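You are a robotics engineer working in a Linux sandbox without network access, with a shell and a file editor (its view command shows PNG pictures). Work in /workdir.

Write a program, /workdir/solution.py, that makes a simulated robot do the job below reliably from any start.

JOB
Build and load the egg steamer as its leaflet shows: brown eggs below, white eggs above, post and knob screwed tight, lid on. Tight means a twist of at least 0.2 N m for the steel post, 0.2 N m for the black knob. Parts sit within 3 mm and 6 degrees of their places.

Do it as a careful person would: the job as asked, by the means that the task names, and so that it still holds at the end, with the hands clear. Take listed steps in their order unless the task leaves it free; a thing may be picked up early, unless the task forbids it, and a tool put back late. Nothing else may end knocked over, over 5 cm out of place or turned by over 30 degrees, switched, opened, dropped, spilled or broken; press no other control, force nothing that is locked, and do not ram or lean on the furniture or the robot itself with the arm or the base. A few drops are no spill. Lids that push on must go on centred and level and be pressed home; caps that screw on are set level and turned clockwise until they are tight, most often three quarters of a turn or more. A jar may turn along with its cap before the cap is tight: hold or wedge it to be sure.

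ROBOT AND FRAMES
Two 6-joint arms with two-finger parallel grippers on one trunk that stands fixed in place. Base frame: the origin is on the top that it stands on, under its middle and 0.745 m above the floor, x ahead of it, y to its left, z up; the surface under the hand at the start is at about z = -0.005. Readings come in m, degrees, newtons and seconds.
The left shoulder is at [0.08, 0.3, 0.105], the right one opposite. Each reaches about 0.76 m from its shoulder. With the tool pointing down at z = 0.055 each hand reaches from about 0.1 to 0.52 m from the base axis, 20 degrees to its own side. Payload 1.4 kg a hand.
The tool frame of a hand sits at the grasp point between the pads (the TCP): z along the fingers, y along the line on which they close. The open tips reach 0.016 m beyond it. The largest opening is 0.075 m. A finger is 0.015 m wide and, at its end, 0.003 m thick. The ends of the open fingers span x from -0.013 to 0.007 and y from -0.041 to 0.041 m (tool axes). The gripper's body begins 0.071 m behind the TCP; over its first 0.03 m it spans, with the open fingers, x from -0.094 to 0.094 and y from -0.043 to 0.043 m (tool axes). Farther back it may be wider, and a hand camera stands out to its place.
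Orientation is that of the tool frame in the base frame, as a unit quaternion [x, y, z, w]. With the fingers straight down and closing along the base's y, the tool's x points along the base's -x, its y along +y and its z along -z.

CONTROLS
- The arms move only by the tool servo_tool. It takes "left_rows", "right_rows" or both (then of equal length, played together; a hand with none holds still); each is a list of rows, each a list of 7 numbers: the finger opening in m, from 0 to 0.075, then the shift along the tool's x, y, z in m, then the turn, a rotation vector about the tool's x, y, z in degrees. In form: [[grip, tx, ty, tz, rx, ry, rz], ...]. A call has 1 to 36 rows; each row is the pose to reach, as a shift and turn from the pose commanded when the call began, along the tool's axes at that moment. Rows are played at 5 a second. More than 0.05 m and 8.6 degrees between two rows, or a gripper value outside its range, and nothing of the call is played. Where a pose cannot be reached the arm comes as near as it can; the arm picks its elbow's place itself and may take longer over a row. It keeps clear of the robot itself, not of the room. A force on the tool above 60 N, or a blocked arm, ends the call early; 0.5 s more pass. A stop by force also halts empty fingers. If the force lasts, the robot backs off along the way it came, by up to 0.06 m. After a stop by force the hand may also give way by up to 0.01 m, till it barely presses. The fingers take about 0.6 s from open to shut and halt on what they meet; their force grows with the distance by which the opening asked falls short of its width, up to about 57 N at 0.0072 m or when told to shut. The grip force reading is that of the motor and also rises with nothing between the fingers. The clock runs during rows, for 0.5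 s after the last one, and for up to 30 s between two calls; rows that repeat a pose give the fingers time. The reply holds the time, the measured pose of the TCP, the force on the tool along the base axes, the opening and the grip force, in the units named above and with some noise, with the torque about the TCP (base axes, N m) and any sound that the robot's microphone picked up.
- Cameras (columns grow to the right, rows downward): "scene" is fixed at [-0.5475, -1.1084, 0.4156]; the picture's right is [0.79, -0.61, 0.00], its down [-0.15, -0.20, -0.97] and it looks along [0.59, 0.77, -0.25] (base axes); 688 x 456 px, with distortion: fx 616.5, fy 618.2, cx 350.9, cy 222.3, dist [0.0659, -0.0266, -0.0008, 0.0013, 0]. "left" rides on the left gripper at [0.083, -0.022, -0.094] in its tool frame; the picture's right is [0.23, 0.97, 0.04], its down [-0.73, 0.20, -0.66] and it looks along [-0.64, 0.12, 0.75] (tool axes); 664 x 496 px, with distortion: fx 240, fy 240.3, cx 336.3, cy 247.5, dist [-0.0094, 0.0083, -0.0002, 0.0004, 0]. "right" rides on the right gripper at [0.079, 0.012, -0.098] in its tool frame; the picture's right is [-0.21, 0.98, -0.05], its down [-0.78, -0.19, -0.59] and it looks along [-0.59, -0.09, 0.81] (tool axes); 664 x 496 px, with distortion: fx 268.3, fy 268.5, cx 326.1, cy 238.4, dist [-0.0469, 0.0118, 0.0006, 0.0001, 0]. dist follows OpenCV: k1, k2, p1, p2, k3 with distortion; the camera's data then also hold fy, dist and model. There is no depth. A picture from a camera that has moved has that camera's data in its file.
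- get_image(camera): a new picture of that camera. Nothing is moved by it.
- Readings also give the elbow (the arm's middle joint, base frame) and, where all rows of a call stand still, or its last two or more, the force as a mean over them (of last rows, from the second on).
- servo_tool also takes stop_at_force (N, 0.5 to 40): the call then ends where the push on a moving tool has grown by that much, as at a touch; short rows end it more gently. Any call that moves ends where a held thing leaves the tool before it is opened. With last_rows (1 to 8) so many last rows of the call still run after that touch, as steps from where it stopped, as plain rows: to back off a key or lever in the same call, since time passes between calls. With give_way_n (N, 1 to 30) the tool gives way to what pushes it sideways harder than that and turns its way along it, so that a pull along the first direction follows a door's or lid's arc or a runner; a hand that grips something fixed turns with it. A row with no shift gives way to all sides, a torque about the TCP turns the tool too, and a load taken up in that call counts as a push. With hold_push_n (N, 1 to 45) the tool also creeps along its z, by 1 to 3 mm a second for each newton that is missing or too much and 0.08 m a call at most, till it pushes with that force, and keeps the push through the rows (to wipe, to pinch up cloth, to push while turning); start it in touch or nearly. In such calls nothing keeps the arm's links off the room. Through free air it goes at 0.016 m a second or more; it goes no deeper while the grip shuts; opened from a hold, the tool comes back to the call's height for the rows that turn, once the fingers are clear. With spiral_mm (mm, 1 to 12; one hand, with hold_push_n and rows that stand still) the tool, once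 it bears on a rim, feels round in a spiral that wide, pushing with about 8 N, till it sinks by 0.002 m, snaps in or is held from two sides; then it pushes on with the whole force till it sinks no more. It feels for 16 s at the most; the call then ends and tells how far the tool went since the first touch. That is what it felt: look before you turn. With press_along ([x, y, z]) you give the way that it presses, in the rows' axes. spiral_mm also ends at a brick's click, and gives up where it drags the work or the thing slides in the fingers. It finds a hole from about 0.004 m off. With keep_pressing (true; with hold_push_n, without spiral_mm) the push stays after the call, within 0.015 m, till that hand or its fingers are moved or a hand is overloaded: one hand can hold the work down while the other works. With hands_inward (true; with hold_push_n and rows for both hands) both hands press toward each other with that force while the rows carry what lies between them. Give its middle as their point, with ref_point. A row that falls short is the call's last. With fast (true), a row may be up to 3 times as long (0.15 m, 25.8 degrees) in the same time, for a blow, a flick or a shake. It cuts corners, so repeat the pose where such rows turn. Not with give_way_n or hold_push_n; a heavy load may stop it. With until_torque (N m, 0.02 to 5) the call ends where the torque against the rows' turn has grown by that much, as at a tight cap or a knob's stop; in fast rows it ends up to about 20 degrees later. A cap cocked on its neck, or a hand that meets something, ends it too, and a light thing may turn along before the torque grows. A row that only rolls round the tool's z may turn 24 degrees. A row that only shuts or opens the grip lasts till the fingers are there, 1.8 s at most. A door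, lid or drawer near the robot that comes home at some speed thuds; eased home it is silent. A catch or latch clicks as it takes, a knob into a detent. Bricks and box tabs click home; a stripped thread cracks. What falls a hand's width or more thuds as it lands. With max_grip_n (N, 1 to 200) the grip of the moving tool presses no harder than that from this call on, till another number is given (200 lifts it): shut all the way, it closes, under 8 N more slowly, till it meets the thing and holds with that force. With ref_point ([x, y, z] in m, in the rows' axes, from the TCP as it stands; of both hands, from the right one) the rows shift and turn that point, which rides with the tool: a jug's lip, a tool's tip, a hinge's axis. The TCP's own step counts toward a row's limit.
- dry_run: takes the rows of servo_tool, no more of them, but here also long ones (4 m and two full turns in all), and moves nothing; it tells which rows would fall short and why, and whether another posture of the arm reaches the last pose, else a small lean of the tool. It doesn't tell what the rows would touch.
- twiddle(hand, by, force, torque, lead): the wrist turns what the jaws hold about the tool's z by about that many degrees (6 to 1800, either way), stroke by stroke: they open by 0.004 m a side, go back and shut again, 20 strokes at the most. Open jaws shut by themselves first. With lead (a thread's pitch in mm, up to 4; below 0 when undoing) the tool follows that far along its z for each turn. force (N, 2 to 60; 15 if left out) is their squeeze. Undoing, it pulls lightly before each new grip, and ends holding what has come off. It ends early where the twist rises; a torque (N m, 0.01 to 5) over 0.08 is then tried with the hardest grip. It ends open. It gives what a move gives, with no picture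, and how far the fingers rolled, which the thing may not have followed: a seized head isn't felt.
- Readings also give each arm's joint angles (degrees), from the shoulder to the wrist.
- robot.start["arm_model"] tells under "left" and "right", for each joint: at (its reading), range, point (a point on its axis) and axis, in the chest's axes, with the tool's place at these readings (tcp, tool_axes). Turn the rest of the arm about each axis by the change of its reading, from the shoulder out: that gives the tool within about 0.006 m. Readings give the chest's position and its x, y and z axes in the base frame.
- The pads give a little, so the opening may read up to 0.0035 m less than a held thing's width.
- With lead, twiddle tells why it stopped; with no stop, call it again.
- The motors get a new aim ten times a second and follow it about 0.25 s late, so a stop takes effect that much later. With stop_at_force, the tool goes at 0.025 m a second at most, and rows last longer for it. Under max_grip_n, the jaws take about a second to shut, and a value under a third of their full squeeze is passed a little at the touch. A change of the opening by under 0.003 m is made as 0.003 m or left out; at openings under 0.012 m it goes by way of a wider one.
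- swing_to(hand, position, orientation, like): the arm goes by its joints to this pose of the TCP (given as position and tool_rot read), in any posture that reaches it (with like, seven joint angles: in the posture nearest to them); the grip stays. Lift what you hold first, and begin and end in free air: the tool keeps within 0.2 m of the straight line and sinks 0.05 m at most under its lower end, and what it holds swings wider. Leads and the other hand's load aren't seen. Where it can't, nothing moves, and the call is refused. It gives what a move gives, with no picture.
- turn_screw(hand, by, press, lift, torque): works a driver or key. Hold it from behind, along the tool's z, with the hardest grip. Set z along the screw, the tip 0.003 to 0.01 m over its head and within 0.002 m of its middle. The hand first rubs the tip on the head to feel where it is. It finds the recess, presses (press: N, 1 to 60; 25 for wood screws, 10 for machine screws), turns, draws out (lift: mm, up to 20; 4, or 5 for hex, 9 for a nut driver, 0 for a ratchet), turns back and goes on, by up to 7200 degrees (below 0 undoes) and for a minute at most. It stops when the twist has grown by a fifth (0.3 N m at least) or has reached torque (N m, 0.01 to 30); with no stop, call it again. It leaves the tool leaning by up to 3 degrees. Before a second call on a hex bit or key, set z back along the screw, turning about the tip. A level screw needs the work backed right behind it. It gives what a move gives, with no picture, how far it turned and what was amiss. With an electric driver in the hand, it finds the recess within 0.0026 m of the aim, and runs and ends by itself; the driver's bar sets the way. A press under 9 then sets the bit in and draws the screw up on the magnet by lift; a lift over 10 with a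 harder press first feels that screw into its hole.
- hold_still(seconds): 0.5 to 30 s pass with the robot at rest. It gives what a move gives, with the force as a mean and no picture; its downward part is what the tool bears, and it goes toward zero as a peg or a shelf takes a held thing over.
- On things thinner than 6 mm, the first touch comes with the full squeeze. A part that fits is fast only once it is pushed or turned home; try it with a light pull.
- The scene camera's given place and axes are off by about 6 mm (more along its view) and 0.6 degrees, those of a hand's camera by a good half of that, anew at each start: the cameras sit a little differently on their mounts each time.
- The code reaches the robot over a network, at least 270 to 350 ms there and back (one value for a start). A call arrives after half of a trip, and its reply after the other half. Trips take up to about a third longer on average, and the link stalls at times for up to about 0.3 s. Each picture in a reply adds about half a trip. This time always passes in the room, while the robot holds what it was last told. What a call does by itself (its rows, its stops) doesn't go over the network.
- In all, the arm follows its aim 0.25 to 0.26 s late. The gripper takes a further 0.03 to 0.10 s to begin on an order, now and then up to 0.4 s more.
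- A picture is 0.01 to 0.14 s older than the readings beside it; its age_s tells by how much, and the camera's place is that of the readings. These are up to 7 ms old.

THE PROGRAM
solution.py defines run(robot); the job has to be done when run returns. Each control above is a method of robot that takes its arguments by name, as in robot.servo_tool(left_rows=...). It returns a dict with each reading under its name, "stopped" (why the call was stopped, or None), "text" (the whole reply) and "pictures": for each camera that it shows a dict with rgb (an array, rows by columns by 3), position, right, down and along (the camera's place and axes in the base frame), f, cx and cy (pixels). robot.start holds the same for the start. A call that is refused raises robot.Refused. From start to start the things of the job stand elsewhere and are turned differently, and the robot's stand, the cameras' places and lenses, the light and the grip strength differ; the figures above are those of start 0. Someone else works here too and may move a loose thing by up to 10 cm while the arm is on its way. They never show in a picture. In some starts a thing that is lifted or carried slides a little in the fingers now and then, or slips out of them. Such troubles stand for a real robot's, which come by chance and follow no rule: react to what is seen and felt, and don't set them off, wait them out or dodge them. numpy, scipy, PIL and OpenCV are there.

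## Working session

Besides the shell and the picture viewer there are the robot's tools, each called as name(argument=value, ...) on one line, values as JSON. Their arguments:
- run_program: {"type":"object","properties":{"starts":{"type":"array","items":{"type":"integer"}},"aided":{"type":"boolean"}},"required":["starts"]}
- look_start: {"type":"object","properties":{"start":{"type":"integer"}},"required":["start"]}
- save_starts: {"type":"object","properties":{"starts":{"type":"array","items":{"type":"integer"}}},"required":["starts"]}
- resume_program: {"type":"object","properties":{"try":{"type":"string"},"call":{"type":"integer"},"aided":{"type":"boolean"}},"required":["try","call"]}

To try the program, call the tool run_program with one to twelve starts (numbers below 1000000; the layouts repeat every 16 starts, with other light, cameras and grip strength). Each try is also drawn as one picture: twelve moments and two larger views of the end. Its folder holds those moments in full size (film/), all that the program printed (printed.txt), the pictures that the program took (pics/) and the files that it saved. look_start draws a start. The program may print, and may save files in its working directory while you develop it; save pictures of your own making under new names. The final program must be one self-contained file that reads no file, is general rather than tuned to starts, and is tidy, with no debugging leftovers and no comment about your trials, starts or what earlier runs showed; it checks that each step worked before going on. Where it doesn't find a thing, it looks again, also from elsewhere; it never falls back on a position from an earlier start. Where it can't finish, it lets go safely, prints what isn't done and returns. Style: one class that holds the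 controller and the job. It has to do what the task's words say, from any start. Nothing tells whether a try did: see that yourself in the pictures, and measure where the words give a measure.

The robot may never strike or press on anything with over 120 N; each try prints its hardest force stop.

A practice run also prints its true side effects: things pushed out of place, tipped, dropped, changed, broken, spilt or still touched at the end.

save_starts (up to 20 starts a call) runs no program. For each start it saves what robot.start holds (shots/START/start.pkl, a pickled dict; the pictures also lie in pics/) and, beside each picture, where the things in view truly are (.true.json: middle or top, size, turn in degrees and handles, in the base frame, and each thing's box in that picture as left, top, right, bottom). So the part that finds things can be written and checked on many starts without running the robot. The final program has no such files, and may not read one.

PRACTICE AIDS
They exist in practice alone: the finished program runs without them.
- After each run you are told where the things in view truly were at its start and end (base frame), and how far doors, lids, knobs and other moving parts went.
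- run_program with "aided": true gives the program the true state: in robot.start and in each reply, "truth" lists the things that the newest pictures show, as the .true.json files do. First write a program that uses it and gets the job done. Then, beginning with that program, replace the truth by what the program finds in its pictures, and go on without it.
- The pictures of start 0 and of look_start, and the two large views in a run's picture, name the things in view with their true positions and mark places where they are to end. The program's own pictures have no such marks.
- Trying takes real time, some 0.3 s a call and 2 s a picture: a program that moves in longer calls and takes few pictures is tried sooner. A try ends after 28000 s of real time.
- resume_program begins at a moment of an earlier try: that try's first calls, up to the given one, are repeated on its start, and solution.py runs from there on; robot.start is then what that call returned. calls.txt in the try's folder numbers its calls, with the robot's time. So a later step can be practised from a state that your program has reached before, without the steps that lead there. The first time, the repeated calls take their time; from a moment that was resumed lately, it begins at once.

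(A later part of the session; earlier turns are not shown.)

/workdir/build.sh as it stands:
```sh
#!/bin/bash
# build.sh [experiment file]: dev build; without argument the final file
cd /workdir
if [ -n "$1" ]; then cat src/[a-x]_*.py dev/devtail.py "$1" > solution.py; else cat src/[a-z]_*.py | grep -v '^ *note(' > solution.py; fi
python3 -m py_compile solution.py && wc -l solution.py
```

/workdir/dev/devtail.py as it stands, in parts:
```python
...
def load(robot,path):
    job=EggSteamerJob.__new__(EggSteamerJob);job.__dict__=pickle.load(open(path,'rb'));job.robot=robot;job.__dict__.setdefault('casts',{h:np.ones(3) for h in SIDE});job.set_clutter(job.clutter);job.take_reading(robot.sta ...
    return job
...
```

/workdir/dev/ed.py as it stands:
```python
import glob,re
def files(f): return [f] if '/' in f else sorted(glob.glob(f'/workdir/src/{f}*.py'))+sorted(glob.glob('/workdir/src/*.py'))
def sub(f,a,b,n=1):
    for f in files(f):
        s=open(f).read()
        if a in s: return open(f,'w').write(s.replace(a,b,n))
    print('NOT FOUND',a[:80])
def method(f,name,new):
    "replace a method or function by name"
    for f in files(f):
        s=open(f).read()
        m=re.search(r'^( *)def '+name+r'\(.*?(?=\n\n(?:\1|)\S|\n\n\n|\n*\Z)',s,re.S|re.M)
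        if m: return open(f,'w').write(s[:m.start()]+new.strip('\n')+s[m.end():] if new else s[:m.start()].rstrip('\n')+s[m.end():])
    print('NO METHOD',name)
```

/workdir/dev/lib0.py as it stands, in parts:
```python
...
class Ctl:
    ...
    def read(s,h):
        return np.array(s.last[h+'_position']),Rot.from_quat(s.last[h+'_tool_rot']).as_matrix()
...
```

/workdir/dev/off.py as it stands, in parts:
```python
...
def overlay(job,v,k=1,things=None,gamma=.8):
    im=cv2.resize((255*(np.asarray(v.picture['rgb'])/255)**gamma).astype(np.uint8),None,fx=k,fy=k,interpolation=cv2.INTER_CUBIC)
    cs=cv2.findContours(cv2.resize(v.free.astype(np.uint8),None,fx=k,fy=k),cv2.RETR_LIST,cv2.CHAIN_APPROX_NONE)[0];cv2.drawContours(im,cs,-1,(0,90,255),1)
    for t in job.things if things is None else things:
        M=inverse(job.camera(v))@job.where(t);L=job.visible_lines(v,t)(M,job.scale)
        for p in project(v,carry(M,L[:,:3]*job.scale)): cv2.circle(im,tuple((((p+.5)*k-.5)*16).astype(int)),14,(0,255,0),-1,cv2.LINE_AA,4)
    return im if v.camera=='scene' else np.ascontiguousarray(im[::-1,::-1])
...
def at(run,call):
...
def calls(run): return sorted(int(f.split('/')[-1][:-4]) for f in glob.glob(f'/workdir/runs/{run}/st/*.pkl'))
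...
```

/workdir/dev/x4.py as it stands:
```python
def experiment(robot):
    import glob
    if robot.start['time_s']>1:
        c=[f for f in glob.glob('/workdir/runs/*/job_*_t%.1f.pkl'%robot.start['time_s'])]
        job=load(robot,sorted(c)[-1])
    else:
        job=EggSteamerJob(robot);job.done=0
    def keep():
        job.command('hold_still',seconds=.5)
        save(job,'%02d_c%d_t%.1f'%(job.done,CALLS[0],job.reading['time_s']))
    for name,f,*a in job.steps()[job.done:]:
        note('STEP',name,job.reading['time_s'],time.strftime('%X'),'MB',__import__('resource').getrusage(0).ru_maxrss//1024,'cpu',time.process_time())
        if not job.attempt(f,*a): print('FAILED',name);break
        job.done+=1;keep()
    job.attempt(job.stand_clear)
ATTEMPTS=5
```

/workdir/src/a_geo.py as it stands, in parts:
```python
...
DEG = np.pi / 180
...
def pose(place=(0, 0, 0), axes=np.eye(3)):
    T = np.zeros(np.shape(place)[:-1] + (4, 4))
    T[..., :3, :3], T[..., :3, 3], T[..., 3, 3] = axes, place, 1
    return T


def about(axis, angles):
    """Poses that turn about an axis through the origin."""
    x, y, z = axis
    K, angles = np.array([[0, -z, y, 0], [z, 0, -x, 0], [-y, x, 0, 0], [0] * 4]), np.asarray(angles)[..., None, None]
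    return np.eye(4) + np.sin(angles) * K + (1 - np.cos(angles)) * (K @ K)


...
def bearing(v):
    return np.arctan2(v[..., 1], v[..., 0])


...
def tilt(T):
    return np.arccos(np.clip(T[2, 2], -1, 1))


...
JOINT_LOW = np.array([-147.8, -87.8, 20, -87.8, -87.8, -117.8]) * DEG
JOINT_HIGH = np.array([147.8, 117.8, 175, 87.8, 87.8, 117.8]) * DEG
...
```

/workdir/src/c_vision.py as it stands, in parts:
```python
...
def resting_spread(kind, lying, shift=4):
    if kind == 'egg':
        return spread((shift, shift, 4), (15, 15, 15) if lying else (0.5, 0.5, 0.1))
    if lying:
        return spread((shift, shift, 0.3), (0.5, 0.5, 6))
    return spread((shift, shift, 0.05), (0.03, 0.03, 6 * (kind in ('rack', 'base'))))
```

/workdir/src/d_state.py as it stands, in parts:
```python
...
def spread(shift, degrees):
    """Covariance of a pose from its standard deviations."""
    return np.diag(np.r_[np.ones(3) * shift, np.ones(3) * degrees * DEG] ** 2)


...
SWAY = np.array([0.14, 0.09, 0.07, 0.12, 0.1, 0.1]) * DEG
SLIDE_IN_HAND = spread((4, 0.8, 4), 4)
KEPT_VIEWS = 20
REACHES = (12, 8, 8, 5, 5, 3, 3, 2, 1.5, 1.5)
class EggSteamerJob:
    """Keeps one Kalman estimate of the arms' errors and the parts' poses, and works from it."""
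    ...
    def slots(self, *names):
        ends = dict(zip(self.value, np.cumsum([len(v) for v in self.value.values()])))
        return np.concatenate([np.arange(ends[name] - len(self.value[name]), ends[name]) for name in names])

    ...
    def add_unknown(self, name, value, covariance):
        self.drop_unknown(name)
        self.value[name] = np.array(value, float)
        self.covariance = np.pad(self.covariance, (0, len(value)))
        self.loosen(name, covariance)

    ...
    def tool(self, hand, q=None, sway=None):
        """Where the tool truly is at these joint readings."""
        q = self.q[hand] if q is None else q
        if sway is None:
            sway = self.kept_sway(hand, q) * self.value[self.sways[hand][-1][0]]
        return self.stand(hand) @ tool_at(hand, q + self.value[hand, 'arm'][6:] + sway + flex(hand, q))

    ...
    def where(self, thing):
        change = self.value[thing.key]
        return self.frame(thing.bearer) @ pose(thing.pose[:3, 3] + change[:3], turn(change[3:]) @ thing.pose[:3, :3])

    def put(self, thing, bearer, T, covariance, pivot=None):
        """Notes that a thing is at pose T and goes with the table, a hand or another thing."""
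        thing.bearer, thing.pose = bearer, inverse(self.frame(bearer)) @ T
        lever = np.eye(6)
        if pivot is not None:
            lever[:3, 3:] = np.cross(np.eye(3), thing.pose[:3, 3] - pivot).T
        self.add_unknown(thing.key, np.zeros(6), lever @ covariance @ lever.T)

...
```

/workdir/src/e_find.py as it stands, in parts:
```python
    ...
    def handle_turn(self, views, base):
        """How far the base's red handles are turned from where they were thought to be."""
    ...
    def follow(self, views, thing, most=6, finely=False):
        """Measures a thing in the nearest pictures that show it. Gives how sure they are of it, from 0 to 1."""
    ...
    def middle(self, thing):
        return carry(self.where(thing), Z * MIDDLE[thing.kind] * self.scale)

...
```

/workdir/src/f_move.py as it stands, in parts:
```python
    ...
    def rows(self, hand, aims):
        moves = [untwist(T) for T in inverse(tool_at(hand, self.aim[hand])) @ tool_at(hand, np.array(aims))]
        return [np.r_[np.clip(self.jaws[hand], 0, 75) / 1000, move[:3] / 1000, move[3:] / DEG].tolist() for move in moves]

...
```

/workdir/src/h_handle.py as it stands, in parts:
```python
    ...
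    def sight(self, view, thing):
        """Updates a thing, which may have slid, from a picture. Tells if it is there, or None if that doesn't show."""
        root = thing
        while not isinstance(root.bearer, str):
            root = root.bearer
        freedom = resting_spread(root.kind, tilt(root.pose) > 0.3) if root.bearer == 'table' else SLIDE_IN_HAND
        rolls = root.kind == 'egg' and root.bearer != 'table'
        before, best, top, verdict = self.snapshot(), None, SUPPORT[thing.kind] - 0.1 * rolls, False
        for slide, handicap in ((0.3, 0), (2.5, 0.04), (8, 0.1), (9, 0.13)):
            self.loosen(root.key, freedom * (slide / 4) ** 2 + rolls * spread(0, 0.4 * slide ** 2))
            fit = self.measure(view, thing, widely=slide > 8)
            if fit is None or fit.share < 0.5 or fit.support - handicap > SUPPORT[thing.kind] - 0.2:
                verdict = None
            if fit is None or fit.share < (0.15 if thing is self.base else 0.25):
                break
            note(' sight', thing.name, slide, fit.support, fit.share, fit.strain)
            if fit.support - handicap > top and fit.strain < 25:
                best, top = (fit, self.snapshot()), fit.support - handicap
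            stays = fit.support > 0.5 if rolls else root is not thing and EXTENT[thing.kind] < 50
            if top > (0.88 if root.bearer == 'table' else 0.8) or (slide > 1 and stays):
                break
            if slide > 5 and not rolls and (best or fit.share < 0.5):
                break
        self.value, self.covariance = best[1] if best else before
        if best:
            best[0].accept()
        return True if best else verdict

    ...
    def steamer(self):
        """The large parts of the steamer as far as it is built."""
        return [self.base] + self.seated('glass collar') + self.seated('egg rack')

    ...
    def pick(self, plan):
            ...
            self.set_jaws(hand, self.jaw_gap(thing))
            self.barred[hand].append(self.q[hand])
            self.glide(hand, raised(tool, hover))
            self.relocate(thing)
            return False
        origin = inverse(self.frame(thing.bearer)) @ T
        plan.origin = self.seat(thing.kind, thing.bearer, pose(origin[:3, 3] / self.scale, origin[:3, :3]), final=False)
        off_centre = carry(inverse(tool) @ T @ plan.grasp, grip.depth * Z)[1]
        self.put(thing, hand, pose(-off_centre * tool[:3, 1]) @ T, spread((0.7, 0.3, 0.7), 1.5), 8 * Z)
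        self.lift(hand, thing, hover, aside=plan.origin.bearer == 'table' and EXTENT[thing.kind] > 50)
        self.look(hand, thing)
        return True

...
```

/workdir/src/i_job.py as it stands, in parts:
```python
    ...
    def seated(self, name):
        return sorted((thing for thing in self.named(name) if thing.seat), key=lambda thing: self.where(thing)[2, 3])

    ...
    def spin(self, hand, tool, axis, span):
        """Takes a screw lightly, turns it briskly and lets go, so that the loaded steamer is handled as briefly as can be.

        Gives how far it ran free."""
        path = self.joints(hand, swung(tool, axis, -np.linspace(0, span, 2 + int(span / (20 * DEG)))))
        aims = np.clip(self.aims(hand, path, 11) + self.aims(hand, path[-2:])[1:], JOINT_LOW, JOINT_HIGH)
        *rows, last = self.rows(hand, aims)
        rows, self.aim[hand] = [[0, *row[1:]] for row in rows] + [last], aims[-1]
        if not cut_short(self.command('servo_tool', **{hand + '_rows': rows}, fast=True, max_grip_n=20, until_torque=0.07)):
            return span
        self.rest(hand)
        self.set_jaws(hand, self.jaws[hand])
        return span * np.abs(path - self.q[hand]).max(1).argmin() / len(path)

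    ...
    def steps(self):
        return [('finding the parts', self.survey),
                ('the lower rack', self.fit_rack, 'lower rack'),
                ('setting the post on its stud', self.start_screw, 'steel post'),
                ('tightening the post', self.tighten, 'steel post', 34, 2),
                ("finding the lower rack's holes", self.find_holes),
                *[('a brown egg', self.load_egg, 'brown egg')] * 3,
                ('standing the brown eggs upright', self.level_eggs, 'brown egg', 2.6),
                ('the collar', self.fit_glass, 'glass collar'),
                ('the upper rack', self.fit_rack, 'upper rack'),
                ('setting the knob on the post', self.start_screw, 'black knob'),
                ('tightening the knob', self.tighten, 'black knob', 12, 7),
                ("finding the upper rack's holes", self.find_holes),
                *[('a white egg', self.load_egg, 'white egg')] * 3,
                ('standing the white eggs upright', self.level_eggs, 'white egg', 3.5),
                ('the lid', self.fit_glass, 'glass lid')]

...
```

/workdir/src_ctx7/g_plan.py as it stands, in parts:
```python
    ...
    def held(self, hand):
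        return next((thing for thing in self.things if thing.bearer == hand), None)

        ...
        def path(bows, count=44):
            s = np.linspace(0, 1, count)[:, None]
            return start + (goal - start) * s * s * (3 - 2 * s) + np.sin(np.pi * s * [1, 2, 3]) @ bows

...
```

```bash
cd /workdir && grep -E "SPIN|TIGHT" runs/042_start94/notes.txt | sed "s/'//g;s/, /,/g;s/,base.*//" | tr -s ' ' | cut -c1-80 | head -8; grep EGGS runs/042_start94/notes.txt | awk '{k=$3 $4 $5; if(k!=l) print $1,k; l=k}' | tr '\n' ' '; awk '$1>=603 && $1<=612 {printf "%s %.1f | ", $1,$2-l} {l=$2}' runs/042_start94/calls.txt; grep ROLL runs/042_start94/notes.txt | tail -7 | sed "s/'//g;s/, /,/g" | cut -c1-90
```

```text
603 SPIN 168.00 3.39 [-2.69 -1.62 -2.84] (rel,252.0,z,131.0
606 SPIN 168.00 3.10 [-3.49 -0.27 -3.71] (rel,211.0,z,131.0
611 SPIN 168.00 3.48 [-0.87 -0.06 -3.52] (rel,146.0,z,130.0
614 SPIN 168.00 3.32 [-3.6 1.81 -5.27] (rel,86.0,z,130.0
620 SPIN 134.40 4.57 [ -0.27 -4.1 -13.61] (rel,41.0,z,130.0
642 SPIN 134.40 4.82 [ -4.4 -2.14 -15.97] (rel,167.0,z,129.0
662 SPIN 134.40 4.64 [ -2.55 -3.18 -15.78] (rel,297.0,z,129.0
680 SPIN 168.00 3.70 [-1.96 2.01 -4.07] (rel,63.0,z,128.0
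595 [3,0,1] 651 [3,0,2] 686 [4,0,2] 747 [5,0,2] 750 [5,1,2] 765 [6,1,2] 603 3.6 | 604 6.5 | 605 1.9 | 606 3.5 | 607 6.5 | 608 1.8 | 609 1.9 | 610 1.9 | 611 3.6 | 612 6.4 | 755 ROLL 168.00 0.07 [3.4,-0.3,10.2] (rel,118.0,z,125.0,base,[266.0,196.0],121.0)
762 ROLL 21.00 0.12 [0.0,2.5,9.0] (rel,105.0,z,125.0,base,[268.0,196.0],114.0)
763 ROLL 26.00 0.25 [-1.2,0.6,17.8] (rel,101.0,z,125.0,base,[268.0,196.0],114.0)
764 ROLL 31.00 0.26 [-1.2,0.3,22.4] (rel,96.0,z,125.0,base,[268.0,196.0],114.0)
765 ROLL 36.00 0.32 [-1.1,0.7,23.0] (rel,92.0,z,125.0,base,[268.0,196.0],113.0)
766 ROLL 41.00 0.27 [-0.1,-0.7,26.6] (rel,90.0,z,125.0,base,[267.0,197.0],110.0)
767 ROLL 46.00 0.33 [-1.0,0.4,26.5] (rel,87.0,z,125.0,base,[266.0,196.0],108.0)
```

```bash
cd /workdir && PYTHONPATH=dev python3 - <<'E'
from ed import *
sub('i',"""2 + int(span / (20 * DEG)))))
        aims = np.clip(self.aims(hand, path, 11) + self.aims(hand, path[-2:])[1:], JOINT_LOW, JOINT_HIGH)
        *rows, last = self.rows(hand, aims)
""","""2 + int(span / (18 * DEG)))))
        aims = [self.aim[hand]] + self.aims(hand, path[1:], 8) + self.aims(hand, path[-2:])[1:] * 2
        aims = np.clip(aims, JOINT_LOW, JOINT_HIGH)
        *rows, last = self.rows(hand, aims)
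""")
E
cat > dev/eg3.py <<'E'
import sys,re,ast
for run in sys.argv[1:]:
    print('==',run);last=None;K={};E={};on=False
    for l in open(f'/workdir/runs/{run}/notes.txt'):
        p=l.split()
        if len(p)<2 or not p[0].isdigit(): continue
        c=int(p[0]);on|='STEP a white' in l
        if not on: continue
        if p[1]=='EGGS':
            e=ast.literal_eval(re.findall(r'\[[^][]*\]',l)[1])
            if len(e)==3: E[c]=''.join('%x'%min(x,15) for x in e)
        elif p[1] in('approach','glide','gripped','SEAT','LEAN','look'): K[c]={'approach':'a','glide':'g','gripped':'GRIP','look':'l'}.get(p[1],p[1])
    C=sorted(E)
    for c in K:
        if K[c]=='SEAT': print(c,' '.join(K.get(k,'.')+':'+E.get(k,'') for k in range(c-7,c+1)))
E
python3 dev/eg3.py 038_start{75,94,103,104} 032_start{73,84}
```

```text
== 038_start75
786 l:002 a:002 a:002 a:001 .:002 .:002 g:002 SEAT:002
815 l:402 a:302 a:302 a:302 .:302 .:402 g:402 SEAT:402
844 a:412 a:422 a:422 a:522 .:622 .:722 g:722 SEAT:722
880 a:122 a:122 a:122 a:122 .:122 .:122 g:122 SEAT:122
923 a:122 a:122 a:122 a:122 .:122 .:122 g:122 SEAT:122
== 038_start94
858 a:003 a:003 a:003 a:003 .:003 .:003 g:003 SEAT:003
888 a:203 a:203 a:203 a:203 .:203 .:303 g:303 SEAT:303
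917 a:353 a:343 a:353 a:343 .:343 .:343 g:343 SEAT:343
959 a:323 l:323 a:353 a:353 .:353 .:353 g:353 SEAT:353
998 l:363 a:353 a:363 a:353 .:353 .:353 g:353 SEAT:353
1024 a:352 l:352 a:353 a:353 .:353 .:353 g:353 SEAT:353
1069 a:323 a:323 a:323 a:323 .:323 .:323 g:323 SEAT:323
1120 a:323 a:323 a:323 a:323 .:323 .:323 g:323 SEAT:323
== 038_start103
926 l:020 a:020 a:020 a:020 .:020 .:030 g:030 SEAT:030
984 a:031 a:032 a:032 a:031 .:031 .:032 g:032 SEAT:032
1019 a:032 a:032 a:132 a:032 .:034 .:336 g:336 SEAT:336
1060 a:432 a:431 a:432 a:432 .:432 .:432 g:432 SEAT:432
1108 l:532 a:532 a:532 a:532 .:532 .:632 g:632 SEAT:632
== 038_start104
775 a:5f0 l:5f0 a:5f0 a:5f0 .:5f0 .:5f0 g:5f0 SEAT:5f0
806 l:5f1 a:5f1 a:5f1 a:5f1 .:5f1 .:5f1 g:5f1 SEAT:5f1
927 .:531 .:531 .:531 .:531 .:531 .:531 .:531 SEAT:531
968 a:441 l:441 a:341 a:441 .:451 .:461 g:461 SEAT:461
1005 a:421 l:421 a:421 a:421 .:421 .:431 g:431 SEAT:431
1047 a:431 a:431 a:431 a:431 .:431 .:431 g:431 SEAT:431
== 032_start73
701 l:100 a:400 a:400 a:400 .:400 .:400 g:400 SEAT:400
730 a:402 l:402 a:402 a:402 .:402 .:402 g:402 SEAT:402
763 a:422 a:422 a:422 a:422 .:422 .:422 g:422 SEAT:422
808 a:422 a:422 a:422 a:422 .:422 .:422 g:422 SEAT:422
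== 032_start84
820 a:010 a:010 a:010 a:010 .:010 .:010 g:010 SEAT:010
851 a:012 a:012 a:011 a:012 .:012 .:012 g:012 SEAT:012
882 a:112 a:112 a:112 a:112 .:112 .:012 g:012 SEAT:012
922 l:212 a:212 a:212 a:212 .:212 .:212 g:212 SEAT:212
967 a:212 a:212 a:212 a:212 .:212 .:212 g:212 SEAT:212
```

```bash
cd /workdir/dev && export OMP_NUM_THREADS=1 OPENBLAS_NUM_THREADS=1 && grep -n "def at" -A16 off.py | cut -c1-220; cat > eg4.py <<'E'
exec(open('off.py').read())
import re
for run in sys.argv[1:]:
    print('==',run);C=calls(run);L=open(f'/workdir/runs/{run}/notes.txt').read().splitlines()
    for l in L:
        p=l.split()
        if len(p)>3 and p[1]=='SEAT' and p[3]=='egg':
            c=int(p[0]);g=max(int(x.split()[0]) for x in L if ' gripped' in x and int(x.split()[0])<c)
            cs=[k for k in C if g<k<=c];ins=[];out=None
            for k in cs:
                d,cam,sw,T=pickle.load(open(f'/workdir/runs/{run}/st/%03d.pkl'%k,'rb'))
                if any(t.bearer in('left','right') for t in d['things'] if isinstance(t.bearer,str)): ins.append(k)
                elif out is None: out=T
            j,v=at(run,ins[-1]);t=j.held(v.camera)
            if not t: continue
            j.sight(v,t);m=j.middle(t)
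            o=min([o for o in out if o['name']==t.name],key=lambda o:np.linalg.norm(np.multiply(o['centre'],1000)-m))
            sup=['/'.join(x.split()[5][2:] for x in L if x.startswith(f'{k}  sight {t.name}'))[:11] for k in (ins[0],ins[-1])]
            print(c,p[2][0],'true',o['tilt'],'moved',np.round((j.tool(v.camera)[:3,:3]@j.value[t.key][3:]/DEG)[:2],1),'tool',np.round(j.value[t.key][3:]/DEG,1),*sup)
E
python3 eg4.py 038_start{75,94,101,103,104,111} 2>&1 | tr -s ' '
```

```text
51:def at(run,call):
52-    "job state just before the picture of this call is used, and the view"
53-    d,c,sway,truth=pickle.load(open(f'/workdir/runs/{run}/st/%03d.pkl'%call,'rb'))
54-    j=EggSteamerJob.__new__(EggSteamerJob);j.__dict__=d
55-    F=sorted(glob.glob(f'/workdir/runs/{run}/pics/*.png'),key=lambda f:int(f.split('/')[-1].split('_')[0]));C=calls(run)
56-    f=F[C.index(call)-len(C)];assert c in f
57-    P=json.load(open(f[:-3]+'json'));P['rgb']=np.array(Image.open(f).convert('RGB'));v=make_view(c,P)
58-    v.q,v.sway,v.opening=j.q[c],sway,j.opening[c];v.free=gripper_mask(v,j.lens_mount(c),v.opening);v.truth=truth;v.call=call
59-    return j,v
60-def calls(run): return sorted(int(f.split('/')[-1][:-4]) for f in glob.glob(f'/workdir/runs/{run}/st/*.pkl'))
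61-def why(job,hand,tool,thing,opening=40,lift=22):
62-    q=job.joints(hand,raised(tool,np.array([0,1.])*lift));p,r=job.body(hand,q,opening);o=[t for t in job.things if t is not thing]
63-    j=np.minimum(q-JOINT_LOW,JOINT_HIGH-q).min(0).argmin();g=job.robot_gap(hand,q,p,posture(OTHER[hand],*PARKED))-r
64-    return 'lee %.0f(j%d) things %.0f robot %.0f(b%d) clut %.0f table %.0f'%(leeway(q).min(),j+1,(job.gap_to(o,p)-r).min(),g.min(),g.min(0).argmin()-len(r),(job.clutter_gap(p)-r).min(),(p[...,2]-job.table-r).min()),le
65-def tour_views(run,j):
66-    n=lambda f:int(f.split('/')[-1].split('_')[0]);V=[]
67-    for f in [f for f in sorted(glob.glob(f'/workdir/runs/{run}/pics/*.png'),key=n) if n(f)>0 and 'scene' not in f][:18]:
== 038_start75
 sight brown egg 0.30 0.82 0.55 0.07
371 b true 1 moved [-0.8 -0.5] tool [ 0.3 -0.9 -0. ] 00 82
 sight brown egg 0.30 0.82 0.73 0.06
402 b true 2 moved [ 0.3 -0.8] tool [-0.2 -0.9 0.1] 00 82
 sight brown egg 0.30 0.89 0.60 0.07
434 b true 1 moved [ 0.8 -0.4] tool [ 0.3 -0.8 -0.1] 88 89
 sight white egg 0.30 0.97 0.60 0.26
786 w true 2 moved [-1.5 -0.5] tool [ 0.8 -1.4 -0.2] 98 97
 sight white egg 0.30 0.87 0.63 0.13
815 w true 4 moved [-1.1 -3.3] tool [ 1.6 -3. -0.8] 17/23/38/96 87
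 sight white egg 0.30 0.57 0.70 0.29
 sight white egg 2.50 0.59 0.68 2.12
844 w true 2 moved [-0.6 -1. ] tool [ 0.3 -1.2 -0.1] 00 57/59
 sight white egg 0.30 0.95 0.37 0.02
880 w true 1 moved [ 0.3 -0.4] tool [-0. -0.5 0.2] 89 95
== 038_start94
 sight brown egg 0.30 1.00 0.27 0.52
365 b true 1 moved [-0.5 -0.7] tool [ 0.1 -0.9 0. ] 00 00
 sight brown egg 0.30 0.80 0.42 0.16
 sight brown egg 2.50 0.92 0.40 3.23
396 b true 4 moved [-3.4 -5.8] tool [ 6.7 0.8 -0.6] 00 80/92
 sight brown egg 0.30 0.82 0.57 0.26
424 b true 2 moved [ 0.5 -0.8] tool [-0. -0.9 0.1] 00 82
 sight brown egg 0.30 0.92 0.43 0.24
463 b true 0 moved [-0.1 0.2] tool [-0.2 0.1 -0.1] 95 92
 sight white egg 0.30 0.86 0.60 5.44
858 w true 3 moved [-1.1 -1. ] tool [ 0.3 -1.5 -0.1] 98 86
 sight white egg 0.30 0.79 0.65 0.24
 sight white egg 2.50 0.82 0.63 0.12
888 w true 3 moved [-1.9 -1. ] tool [ 1.3 -1.6 -0.6] 00 79/82
 sight white egg 0.30 0.93 0.47 0.02
917 w true 4 moved [ 2.4 -3.3] tool [ 0.1 -4.1 -0.1] 77/91 93
 sight white egg 0.30 0.75 0.40 0.20
 sight white egg 2.50 0.91 0.38 1.05
959 w true 5 moved [ 2.2 -3.7] tool [ 0.6 -4.2 -0.2] 89 75/91
 sight white egg 0.30 0.88 0.43 0.36
998 w true 5 moved [ 3.8 -3.4] tool [-1. -5. 0.5] 93 88
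 sight white egg 0.30 0.96 0.43 0.21
1024 w true 3 moved [ 1.1 -3.9] tool [-3. -2.3 1.4] 87 96
 sight white egg 0.30 0.68 0.42 0.12
 sight white egg 2.50 0.76 0.42 0.40
1069 w true 2 moved [ 0.2 -2.3] tool [ 1.3 -1.8 -0.5] 91 68/76
== 038_start101
 sight brown egg 0.30 0.88 0.72 0.10
285 b true 1 moved [-1.2 -0.4] tool [ 0.2 -1.3 0.1] 00 88
 sight brown egg 0.30 0.82 0.65 0.27
315 b true 1 moved [ 1.2 -0.4] tool [-0.1 -1.2 -0. ] 00 82
 sight brown egg 0.30 0.89 0.63 0.14
361 b true 0 moved [-0.4 -0.4] tool [ 0.5 -0. -0. ] 97 89
 sight white egg 0.30 0.61 0.68 0.27
 sight white egg 2.50 0.64 0.65 1.62
749 w true 1 moved [ 0.5 -0.9] tool [ 0.1 -1. -0.1] 95 61/64
 sight white egg 0.30 0.76 0.48 0.12
 sight white egg 2.50 0.86 0.48 0.46
774 w true 3 moved [-0.8 -2.3] tool [ 1.2 -2.1 -0.4] 00 76/86
 sight white egg 0.30 0.69 0.58 0.58
 sight white egg 2.50 0.64 0.60 0.31
801 w true 2 moved [-1.3 -0.5] tool [ 0.1 -1.4 0.1] 98 69/64
== 038_start103
 sight brown egg 0.30 0.88 0.57 0.16
291 b true 1 moved [-0.6 0. ] tool [-0.1 -0.6 0. ] 95 88
 sight brown egg 0.30 0.86 0.70 0.35
347 b true 1 moved [-0.7 -0.3] tool [ 0.3 -0.8 0. ] 83 86
 sight brown egg 0.30 0.87 0.65 0.12
461 b true 4 moved [ 1.2 -1.4] tool [ 0. -1.9 -0.1] 87 87
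 sight brown egg 0.30 0.82 0.28 0.03
498 b true 0 moved [-0.3 -1.1] tool [ 0.1 -1.1 -0. ] 90 82
 sight white egg 0.30 0.74 0.70 0.44
 sight white egg 2.50 0.74 0.70 0.72
926 w true 3 moved [-1.5 -0.6] tool [ 0.1 -1.6 0. ] 90 74/74
 sight white egg 0.30 1.00 0.43 0.51
984 w true 2 moved [-0.2 -0.9] tool [-0.1 -0.9 0.1] 95 00
 sight white egg 0.30 0.58 0.63 0.40
 sight white egg 2.50 0.57 0.62 0.14
1019 w true 3 moved [-0. -0.2] tool [-0.1 0.2 -0. ] 89 58/57
 sight white egg 0.30 0.95 0.37 0.10
1060 w true 2 moved [ 0.2 -0.9] tool [-0.3 -0.8 0.3] 00 95
== 038_start104
 sight brown egg 0.30 0.84 0.62 0.66
295 b true 2 moved [-0.8 -1.4] tool [ 0.4 -1.6 0.1] 00 84
 sight brown egg 0.30 0.94 0.60 0.17
324 b true 1 moved [-1. -0.6] tool [ 0.2 -1.1 0.1] 93 94
 sight brown egg 0.30 0.95 0.65 0.05
390 b true 1 moved [ 0.3 -0.6] tool [-0.5 0.3 -0.4] 00 95
 sight white egg 0.30 0.76 0.70 1.86
 sight white egg 2.50 0.71 0.70 2.07
775 w true 5 moved [ 2.6 -2.9] tool [ 0.7 -3.8 -0.5] 86 76/71
 sight white egg 0.30 0.68 0.68 0.80
 sight white egg 2.50 0.71 0.68 0.08
806 w true 1 moved [-0.9 -0.2] tool [ 0.1 -0.9 -0. ] 95 68/71
 sight white egg 0.30 1.00 0.37 0.22
927 w true 3 moved [-0.8 -0.6] tool [ 0.6 -0.6 -0.6] 65/65 00
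 sight white egg 0.30 0.73 0.68 1.76
 sight white egg 2.50 0.79 0.70 0.45
968 w true 4 moved [ 3.2 -1.5] tool [-0.6 -3.5 0.2] 90 73/79
 sight white egg 0.30 0.96 0.42 0.27
1005 w true 3 moved [-0.2 -1.5] tool [ 0.3 -1.4 -0.2] 93 96
== 038_start111
350 b true 1 moved [-0.6 -0.8] tool [ 0.2 -1. -0.1] 00 
 sight brown egg 0.30 0.79 0.55 0.10
 sight brown egg 2.50 0.76 0.55 0.08
423 b true 0 moved [-0.3 -0.1] tool [ 0.3 0.2 -0.1] 00 79/76
 sight brown egg 0.30 1.00 0.43 0.03
498 b true 1 moved [0.1 0.4] tool [ 0.2 -0.3 0.3] 00 00
 sight white egg 0.30 0.81 0.70 0.81
936 w true 2 moved [-1. -1.1] tool [-0.7 -1.3 0.2] 98 81
 sight white egg 0.30 1.00 0.38 0.12
970 w true 2 moved [-0.7 -1.2] tool [ 0. -1.3 0. ] 95 00
 sight white egg 0.30 0.89 0.62 0.25
1006 w true 2 moved [ 1.2 -0.2] tool [1.2 0.5 0.3] 97 89
```

```bash
cd /workdir && python3 - <<'E'
import glob,json,collections
C=collections.Counter()
for d in glob.glob('shots/*'):
    for f in glob.glob(d+'/**/*scene*.true.json',recursive=True):
        T=json.load(open(f));T=T if isinstance(T,list) else T.get('things',T.get('truth',[]))
        for o in T:
            if o['name'].endswith(' egg'): C[o.get('tilt')]+=1
print(sorted(C.items(),key=str))
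E
PYTHONPATH=dev python3 - <<'E'
from ed import *
sub('h',"""        freedom = resting_spread(root.kind, tilt(root.pose) > 0.3) if root.bearer == 'table' else SLIDE_IN_HAND
        rolls = root.kind == 'egg' and root.bearer != 'table'
""","""        rolls, lying = root.kind == 'egg' and root.bearer != 'table', tilt(root.pose) > 0.3
        freedom = resting_spread(root.kind, lying) if root.bearer == 'table' else spread((4, 0.8, 4), 0.5 if rolls else 4)
""")
sub('h',"rolls * spread(0, 0.4 * slide ** 2))","spread(0, 25 * (rolls and slide > 5)))")
sub('h',"""        self.put(thing, hand, pose(-off_centre * tool[:3, 1]) @ T, spread((0.7, 0.3, 0.7), 1.5), 8 * Z)
""","""        give = spread((0.7, 0.3, 0.7), 0.3 if thing.kind == 'egg' else 1.5)
        self.put(thing, hand, pose(-off_centre * tool[:3, 1]) @ T, give, 8 * Z)
""")
sub('d',"SLIDE_IN_HAND = spread((4, 0.8, 4), 4)\n","")
sub('i',"'white egg', 3.5)","'white egg', 3.1)")
E
grep -n SLIDE_IN src/*.py
```

```text
[(0, 391), (103, 1), (107, 1), (113, 1), (41, 1), (43, 1), (82, 2), (85, 2), (95, 2), (96, 4)]
```

```bash
cd /workdir && export OMP_NUM_THREADS=1 OPENBLAS_NUM_THREADS=1 && PYTHONPATH=dev python3 - <<'E'
from ed import *
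sub('c_v',"if lying else (0.5, 0.5, 0.1))","if lying else (0.2, 0.2, 0.1))")
E
./build.sh dev/x4.py; cd dev; cat > eg5.py <<'E'
exec(open('off.py').read())
S=[]
def note(*a):
    if a[0]==' sight': S.append('%.0f'%(100*a[3]))
EggSteamerJob.sight.__globals__['note']=note
for run in sys.argv[1:]:
    C=calls(run);L=open(f'/workdir/runs/{run}/notes.txt').read().splitlines();O=[]
    for l in L:
        p=l.split()
        if len(p)>3 and p[1]=='SEAT' and p[3]=='egg':
            c=int(p[0]);g=max(int(x.split()[0]) for x in L if ' gripped' in x and int(x.split()[0])<c)
            ins=[k for k in C if g<k<=c and any(t.bearer in('left','right') for t in pickle.load(open(f'/workdir/runs/{run}/st/%03d.pkl'%k,'rb'))[0]['things'] if isinstance(t.bearer,str))]
            val,cov=np.zeros(6),spread((.7,.3,.7),.3);s=[]
            for k in ins[-3:]:
                j,v=at(run,k);t=j.held(v.camera)
                if not t: continue
                j.add_unknown(t.key,val,cov);S.clear();j.sight(v,t);val=j.value[t.key];i=j.slots(t.key);cov=j.covariance[np.ix_(i,i)];s.append('/'.join(S))
            O.append(f'{c} {np.linalg.norm(val[3:])/DEG:.1f} '+(','.join(s) if any(x.count('/')>1 for x in s) else s[-1]))
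    print(run,' | '.join(O))
E
python3 eg5.py 038_start{75,94,101,103,104,111} 029_start{64,71} 2>&1 | tr -s ' '
```

```text
2209 solution.py
038_start75 371 0.1 85 | 402 0.1 82 | 434 0.1 89 | 786 0.3 95 | 815 3.5 17/24/31/96,88,87 | 844 0.1 63/60 | 880 0.0 95
038_start94 365 0.1 100 | 396 0.3 81 | 424 0.1 81 | 463 0.0 92 | 858 0.1 86 | 888 0.4 69/69 | 917 0.1 93 | 959 0.1 67/87 | 998 0.1 96 | 1024 0.8 96 | 1069 0.0 68/68
038_start101 285 0.1 88 | 315 0.1 82 | 361 0.0 89 | 749 0.1 61/61 | 774 0.1 76/76 | 801 0.1 71/66
038_start103 291 0.1 88 | 347 0.0 86 | 461 0.1 89 | 498 0.1 88 | 926 0.1 74/72 | 984 0.1 100 | 1019 0.0 55/55 | 1060 0.1 100
038_start104 295 0.2 82 | 324 0.1 95 | 390 0.1 95 | 775 0.1 82 | 806 0.1 71/71 | 927 0.2 100 | 968 0.1 81 | 1005 0.2 96
038_start111 350 0.1 | 423 0.0 79/79 | 498 0.0 100 | 936 0.2 79/81 | 970 0.1 100 | 1006 0.1 95
029_start64 307 0.0 82 | 333 0.1 91 | 361 0.0 89 | 699 0.2 100 | 725 0.1 78/78 | 766 0.1 77/77 | 808 0.1 82
029_start71 306 0.1 88 | 336 0.1 63/63 | 365 0.1 93 | 757 0.1 60/60 | 810 0.1 100 | 846 0.0 76/57 | 892 0.3 100
```

```bash
cd /workdir && for s in 75 94 101 103 104 111; do awk '/STEP finding the upper/{f=1} /STEP a white/{f=0} f' runs/038_start$s/notes.txt | grep -E "rethink" | tr -s ' ' | cut -c1-150; done; grep -n "def rest_poses" -A16 src/*.py | cut -d- -f3- | cut -c1-150
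```

```text
759 rethink egg rack [0.8 0.35 0.33 0.31 0.32 0.34 0.31 0.36 0.32 0.32 0.3 0.33 0.53 0.74 0.74]
806 rethink egg rack [0.23 0.16 0.15 0.17 0.18 0.17 0.17 0.17 0.16 0.17 0.18 0.18 0.16 0.19 0.21]
825 rethink egg rack [0.46 0.16 0.18 0.17 0.22 0.18 0.24 0.21 0.22 0.24 0.21 0.23 0.16 0.24 0.42]
720 rethink egg rack [0.74 0.3 0.29 0.29 0.3 0.29 0.28 0.28 0.28 0.27 0.27 0.29 0.69 0.69 0.69]
870 rethink egg rack [0.26 0.3 0.23 0.23 0.23 0.23 0.22 0.22 0.22 0.22 0.32 0.29 0.57 0.57 0.23]
736 rethink egg rack [0.64 0.32 0.32 0.32 0.32 0.33 0.34 0.33 0.32 0.33 0.3 0.32 0.49 0.58 0.58]
899 rethink egg rack [0.45 0.35 0.32 0.38 0.31 0.32 0.33 0.33 0.32 0.3 0.34 0.32 0.32 0.41 0.41]
src/b_shapes.py:124:def rest_poses(kind, lying):
    """The ways in which a part rests on a table with its middle over the origin."""
    if not lying:
        rest = pose(Z * egg_reach(-1)) if kind == 'egg' else pose()
        headings = range(0, 120, 8) if kind == 'rack' else [0]
    elif kind == 'egg':
        rest, headings = pose(Z * egg_reach(0), turn(Y * 90 * DEG)), range(0, 180, 30)
    elif kind == 'post':
        rest, headings = pose((-35, 0, 11.4), turn(Y * 93.4 * DEG)), range(0, 360, 10)
    else:
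        rest, headings = pose((-12, 0, 11.3), turn(Y * 90 * DEG)), range(0, 360, 20)
    return about(Z, np.multiply(headings, DEG)) @ rest


def box_gap(*excesses):
    """Signed distance to a box from how far a point lies beyond it along each axis."""
    excesses = np.array(excesses)
```

```bash
cd /workdir/dev && export OMP_NUM_THREADS=1 OPENBLAS_NUM_THREADS=1 && cat > h1.py <<'E'
exec(open('off.py').read())
run='038_start94';C=[c for c in calls(run) if 792<c<=806];print(C)
V=[at(run,c)[1] for c in C];j,v=at(run,C[-1]);rack=j.seated('egg rack')[-1]
for o in v.truth:
    if o['name'] in('steamer base','egg rack','glass collar'): print(o['name'],o['centre'],o['yaw'])
for t in j.steamer(): print(t.name,j.middle(t),bearing(j.where(t)[:3,0])/DEG)
ims=[cv2.resize(overlay(j,x),None,fx=.5,fy=.5,interpolation=cv2.INTER_AREA) for x in V]
cv2.imwrite('m.png',np.vstack([np.hstack(ims[:2]),np.hstack(ims[2:4])])[...,::-1])
E
python3 h1.py
```

```text
[796, 800, 802, 806]
steamer base [0.271, 0.196, 0.031] 101.0
egg rack [0.272, 0.196, 0.043] -78.0
glass collar [0.271, 0.196, 0.075] -36.0
egg rack [0.271, 0.195, 0.117] -90.0
steamer base [263.09 195.21  20.72] -79.8223118410721
glass collar [263.06 195.34  75.8 ] -31.771396516326515
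egg rack [263.04 194.84  41.58] -51.86409289991764
egg rack [263.11 194.8  114.37] 69.72841489769318
```

View /workdir/dev/m.png

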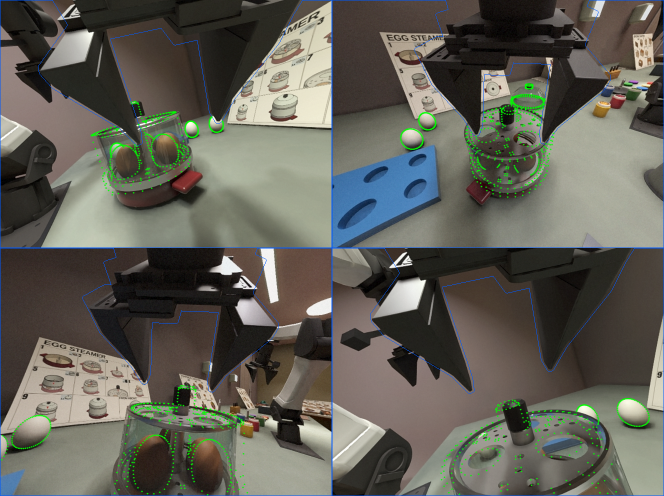

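```bash
cd /workdir/dev && export OMP_NUM_THREADS=1 OPENBLAS_NUM_THREADS=1 && cat > h1.py <<'E'
exec(open('off.py').read())
run='038_start94';C=[796,800]
for mode in (0,1,2):
    V=[at(run,c)[1] for c in C];j,v=at(run,C[-1])
    for x in V: x.cast=j.casts[x.camera]
    j.put(j.base,'table',j.where(j.base)@about(Z,j.handle_turn(V,j.base)),resting_spread('base',False,5 if mode==1 else 2))
    if mode==2:
        for x in V: j.sight(x,j.base)
    print(mode,j.follow(V,j.base),j.middle(j.base))
E
python3 h1.py
```

```text
0 0.3499999999999999 [263.09 195.21  20.72]
1 0.3499999999999999 [263.09 195.21  20.72]
2 0.3499999999999999 [263.09 195.21  20.72]
```

```bash
cd /workdir && wc -l src/* && cat build.sh
```

```text
   130 src/a_geo.py
   211 src/b_shapes.py
   246 src/c_vision.py
    39 src/c_work.py
   279 src/d_state.py
   185 src/e_find.py
   152 src/f_move.py
   294 src/g_plan.py
   355 src/h_handle.py
   230 src/i_job.py
     4 src/z_run.py
  2125 total
#!/bin/bash
# build.sh [experiment file]: dev build; without argument the final file
cd /workdir
if [ -n "$1" ]; then cat src/[a-x]_*.py dev/devtail.py "$1" > solution.py; else cat src/[a-z]_*.py | grep -v '^ *note(' > solution.py; fi
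python3 -m py_compile solution.py && wc -l solution.py
```

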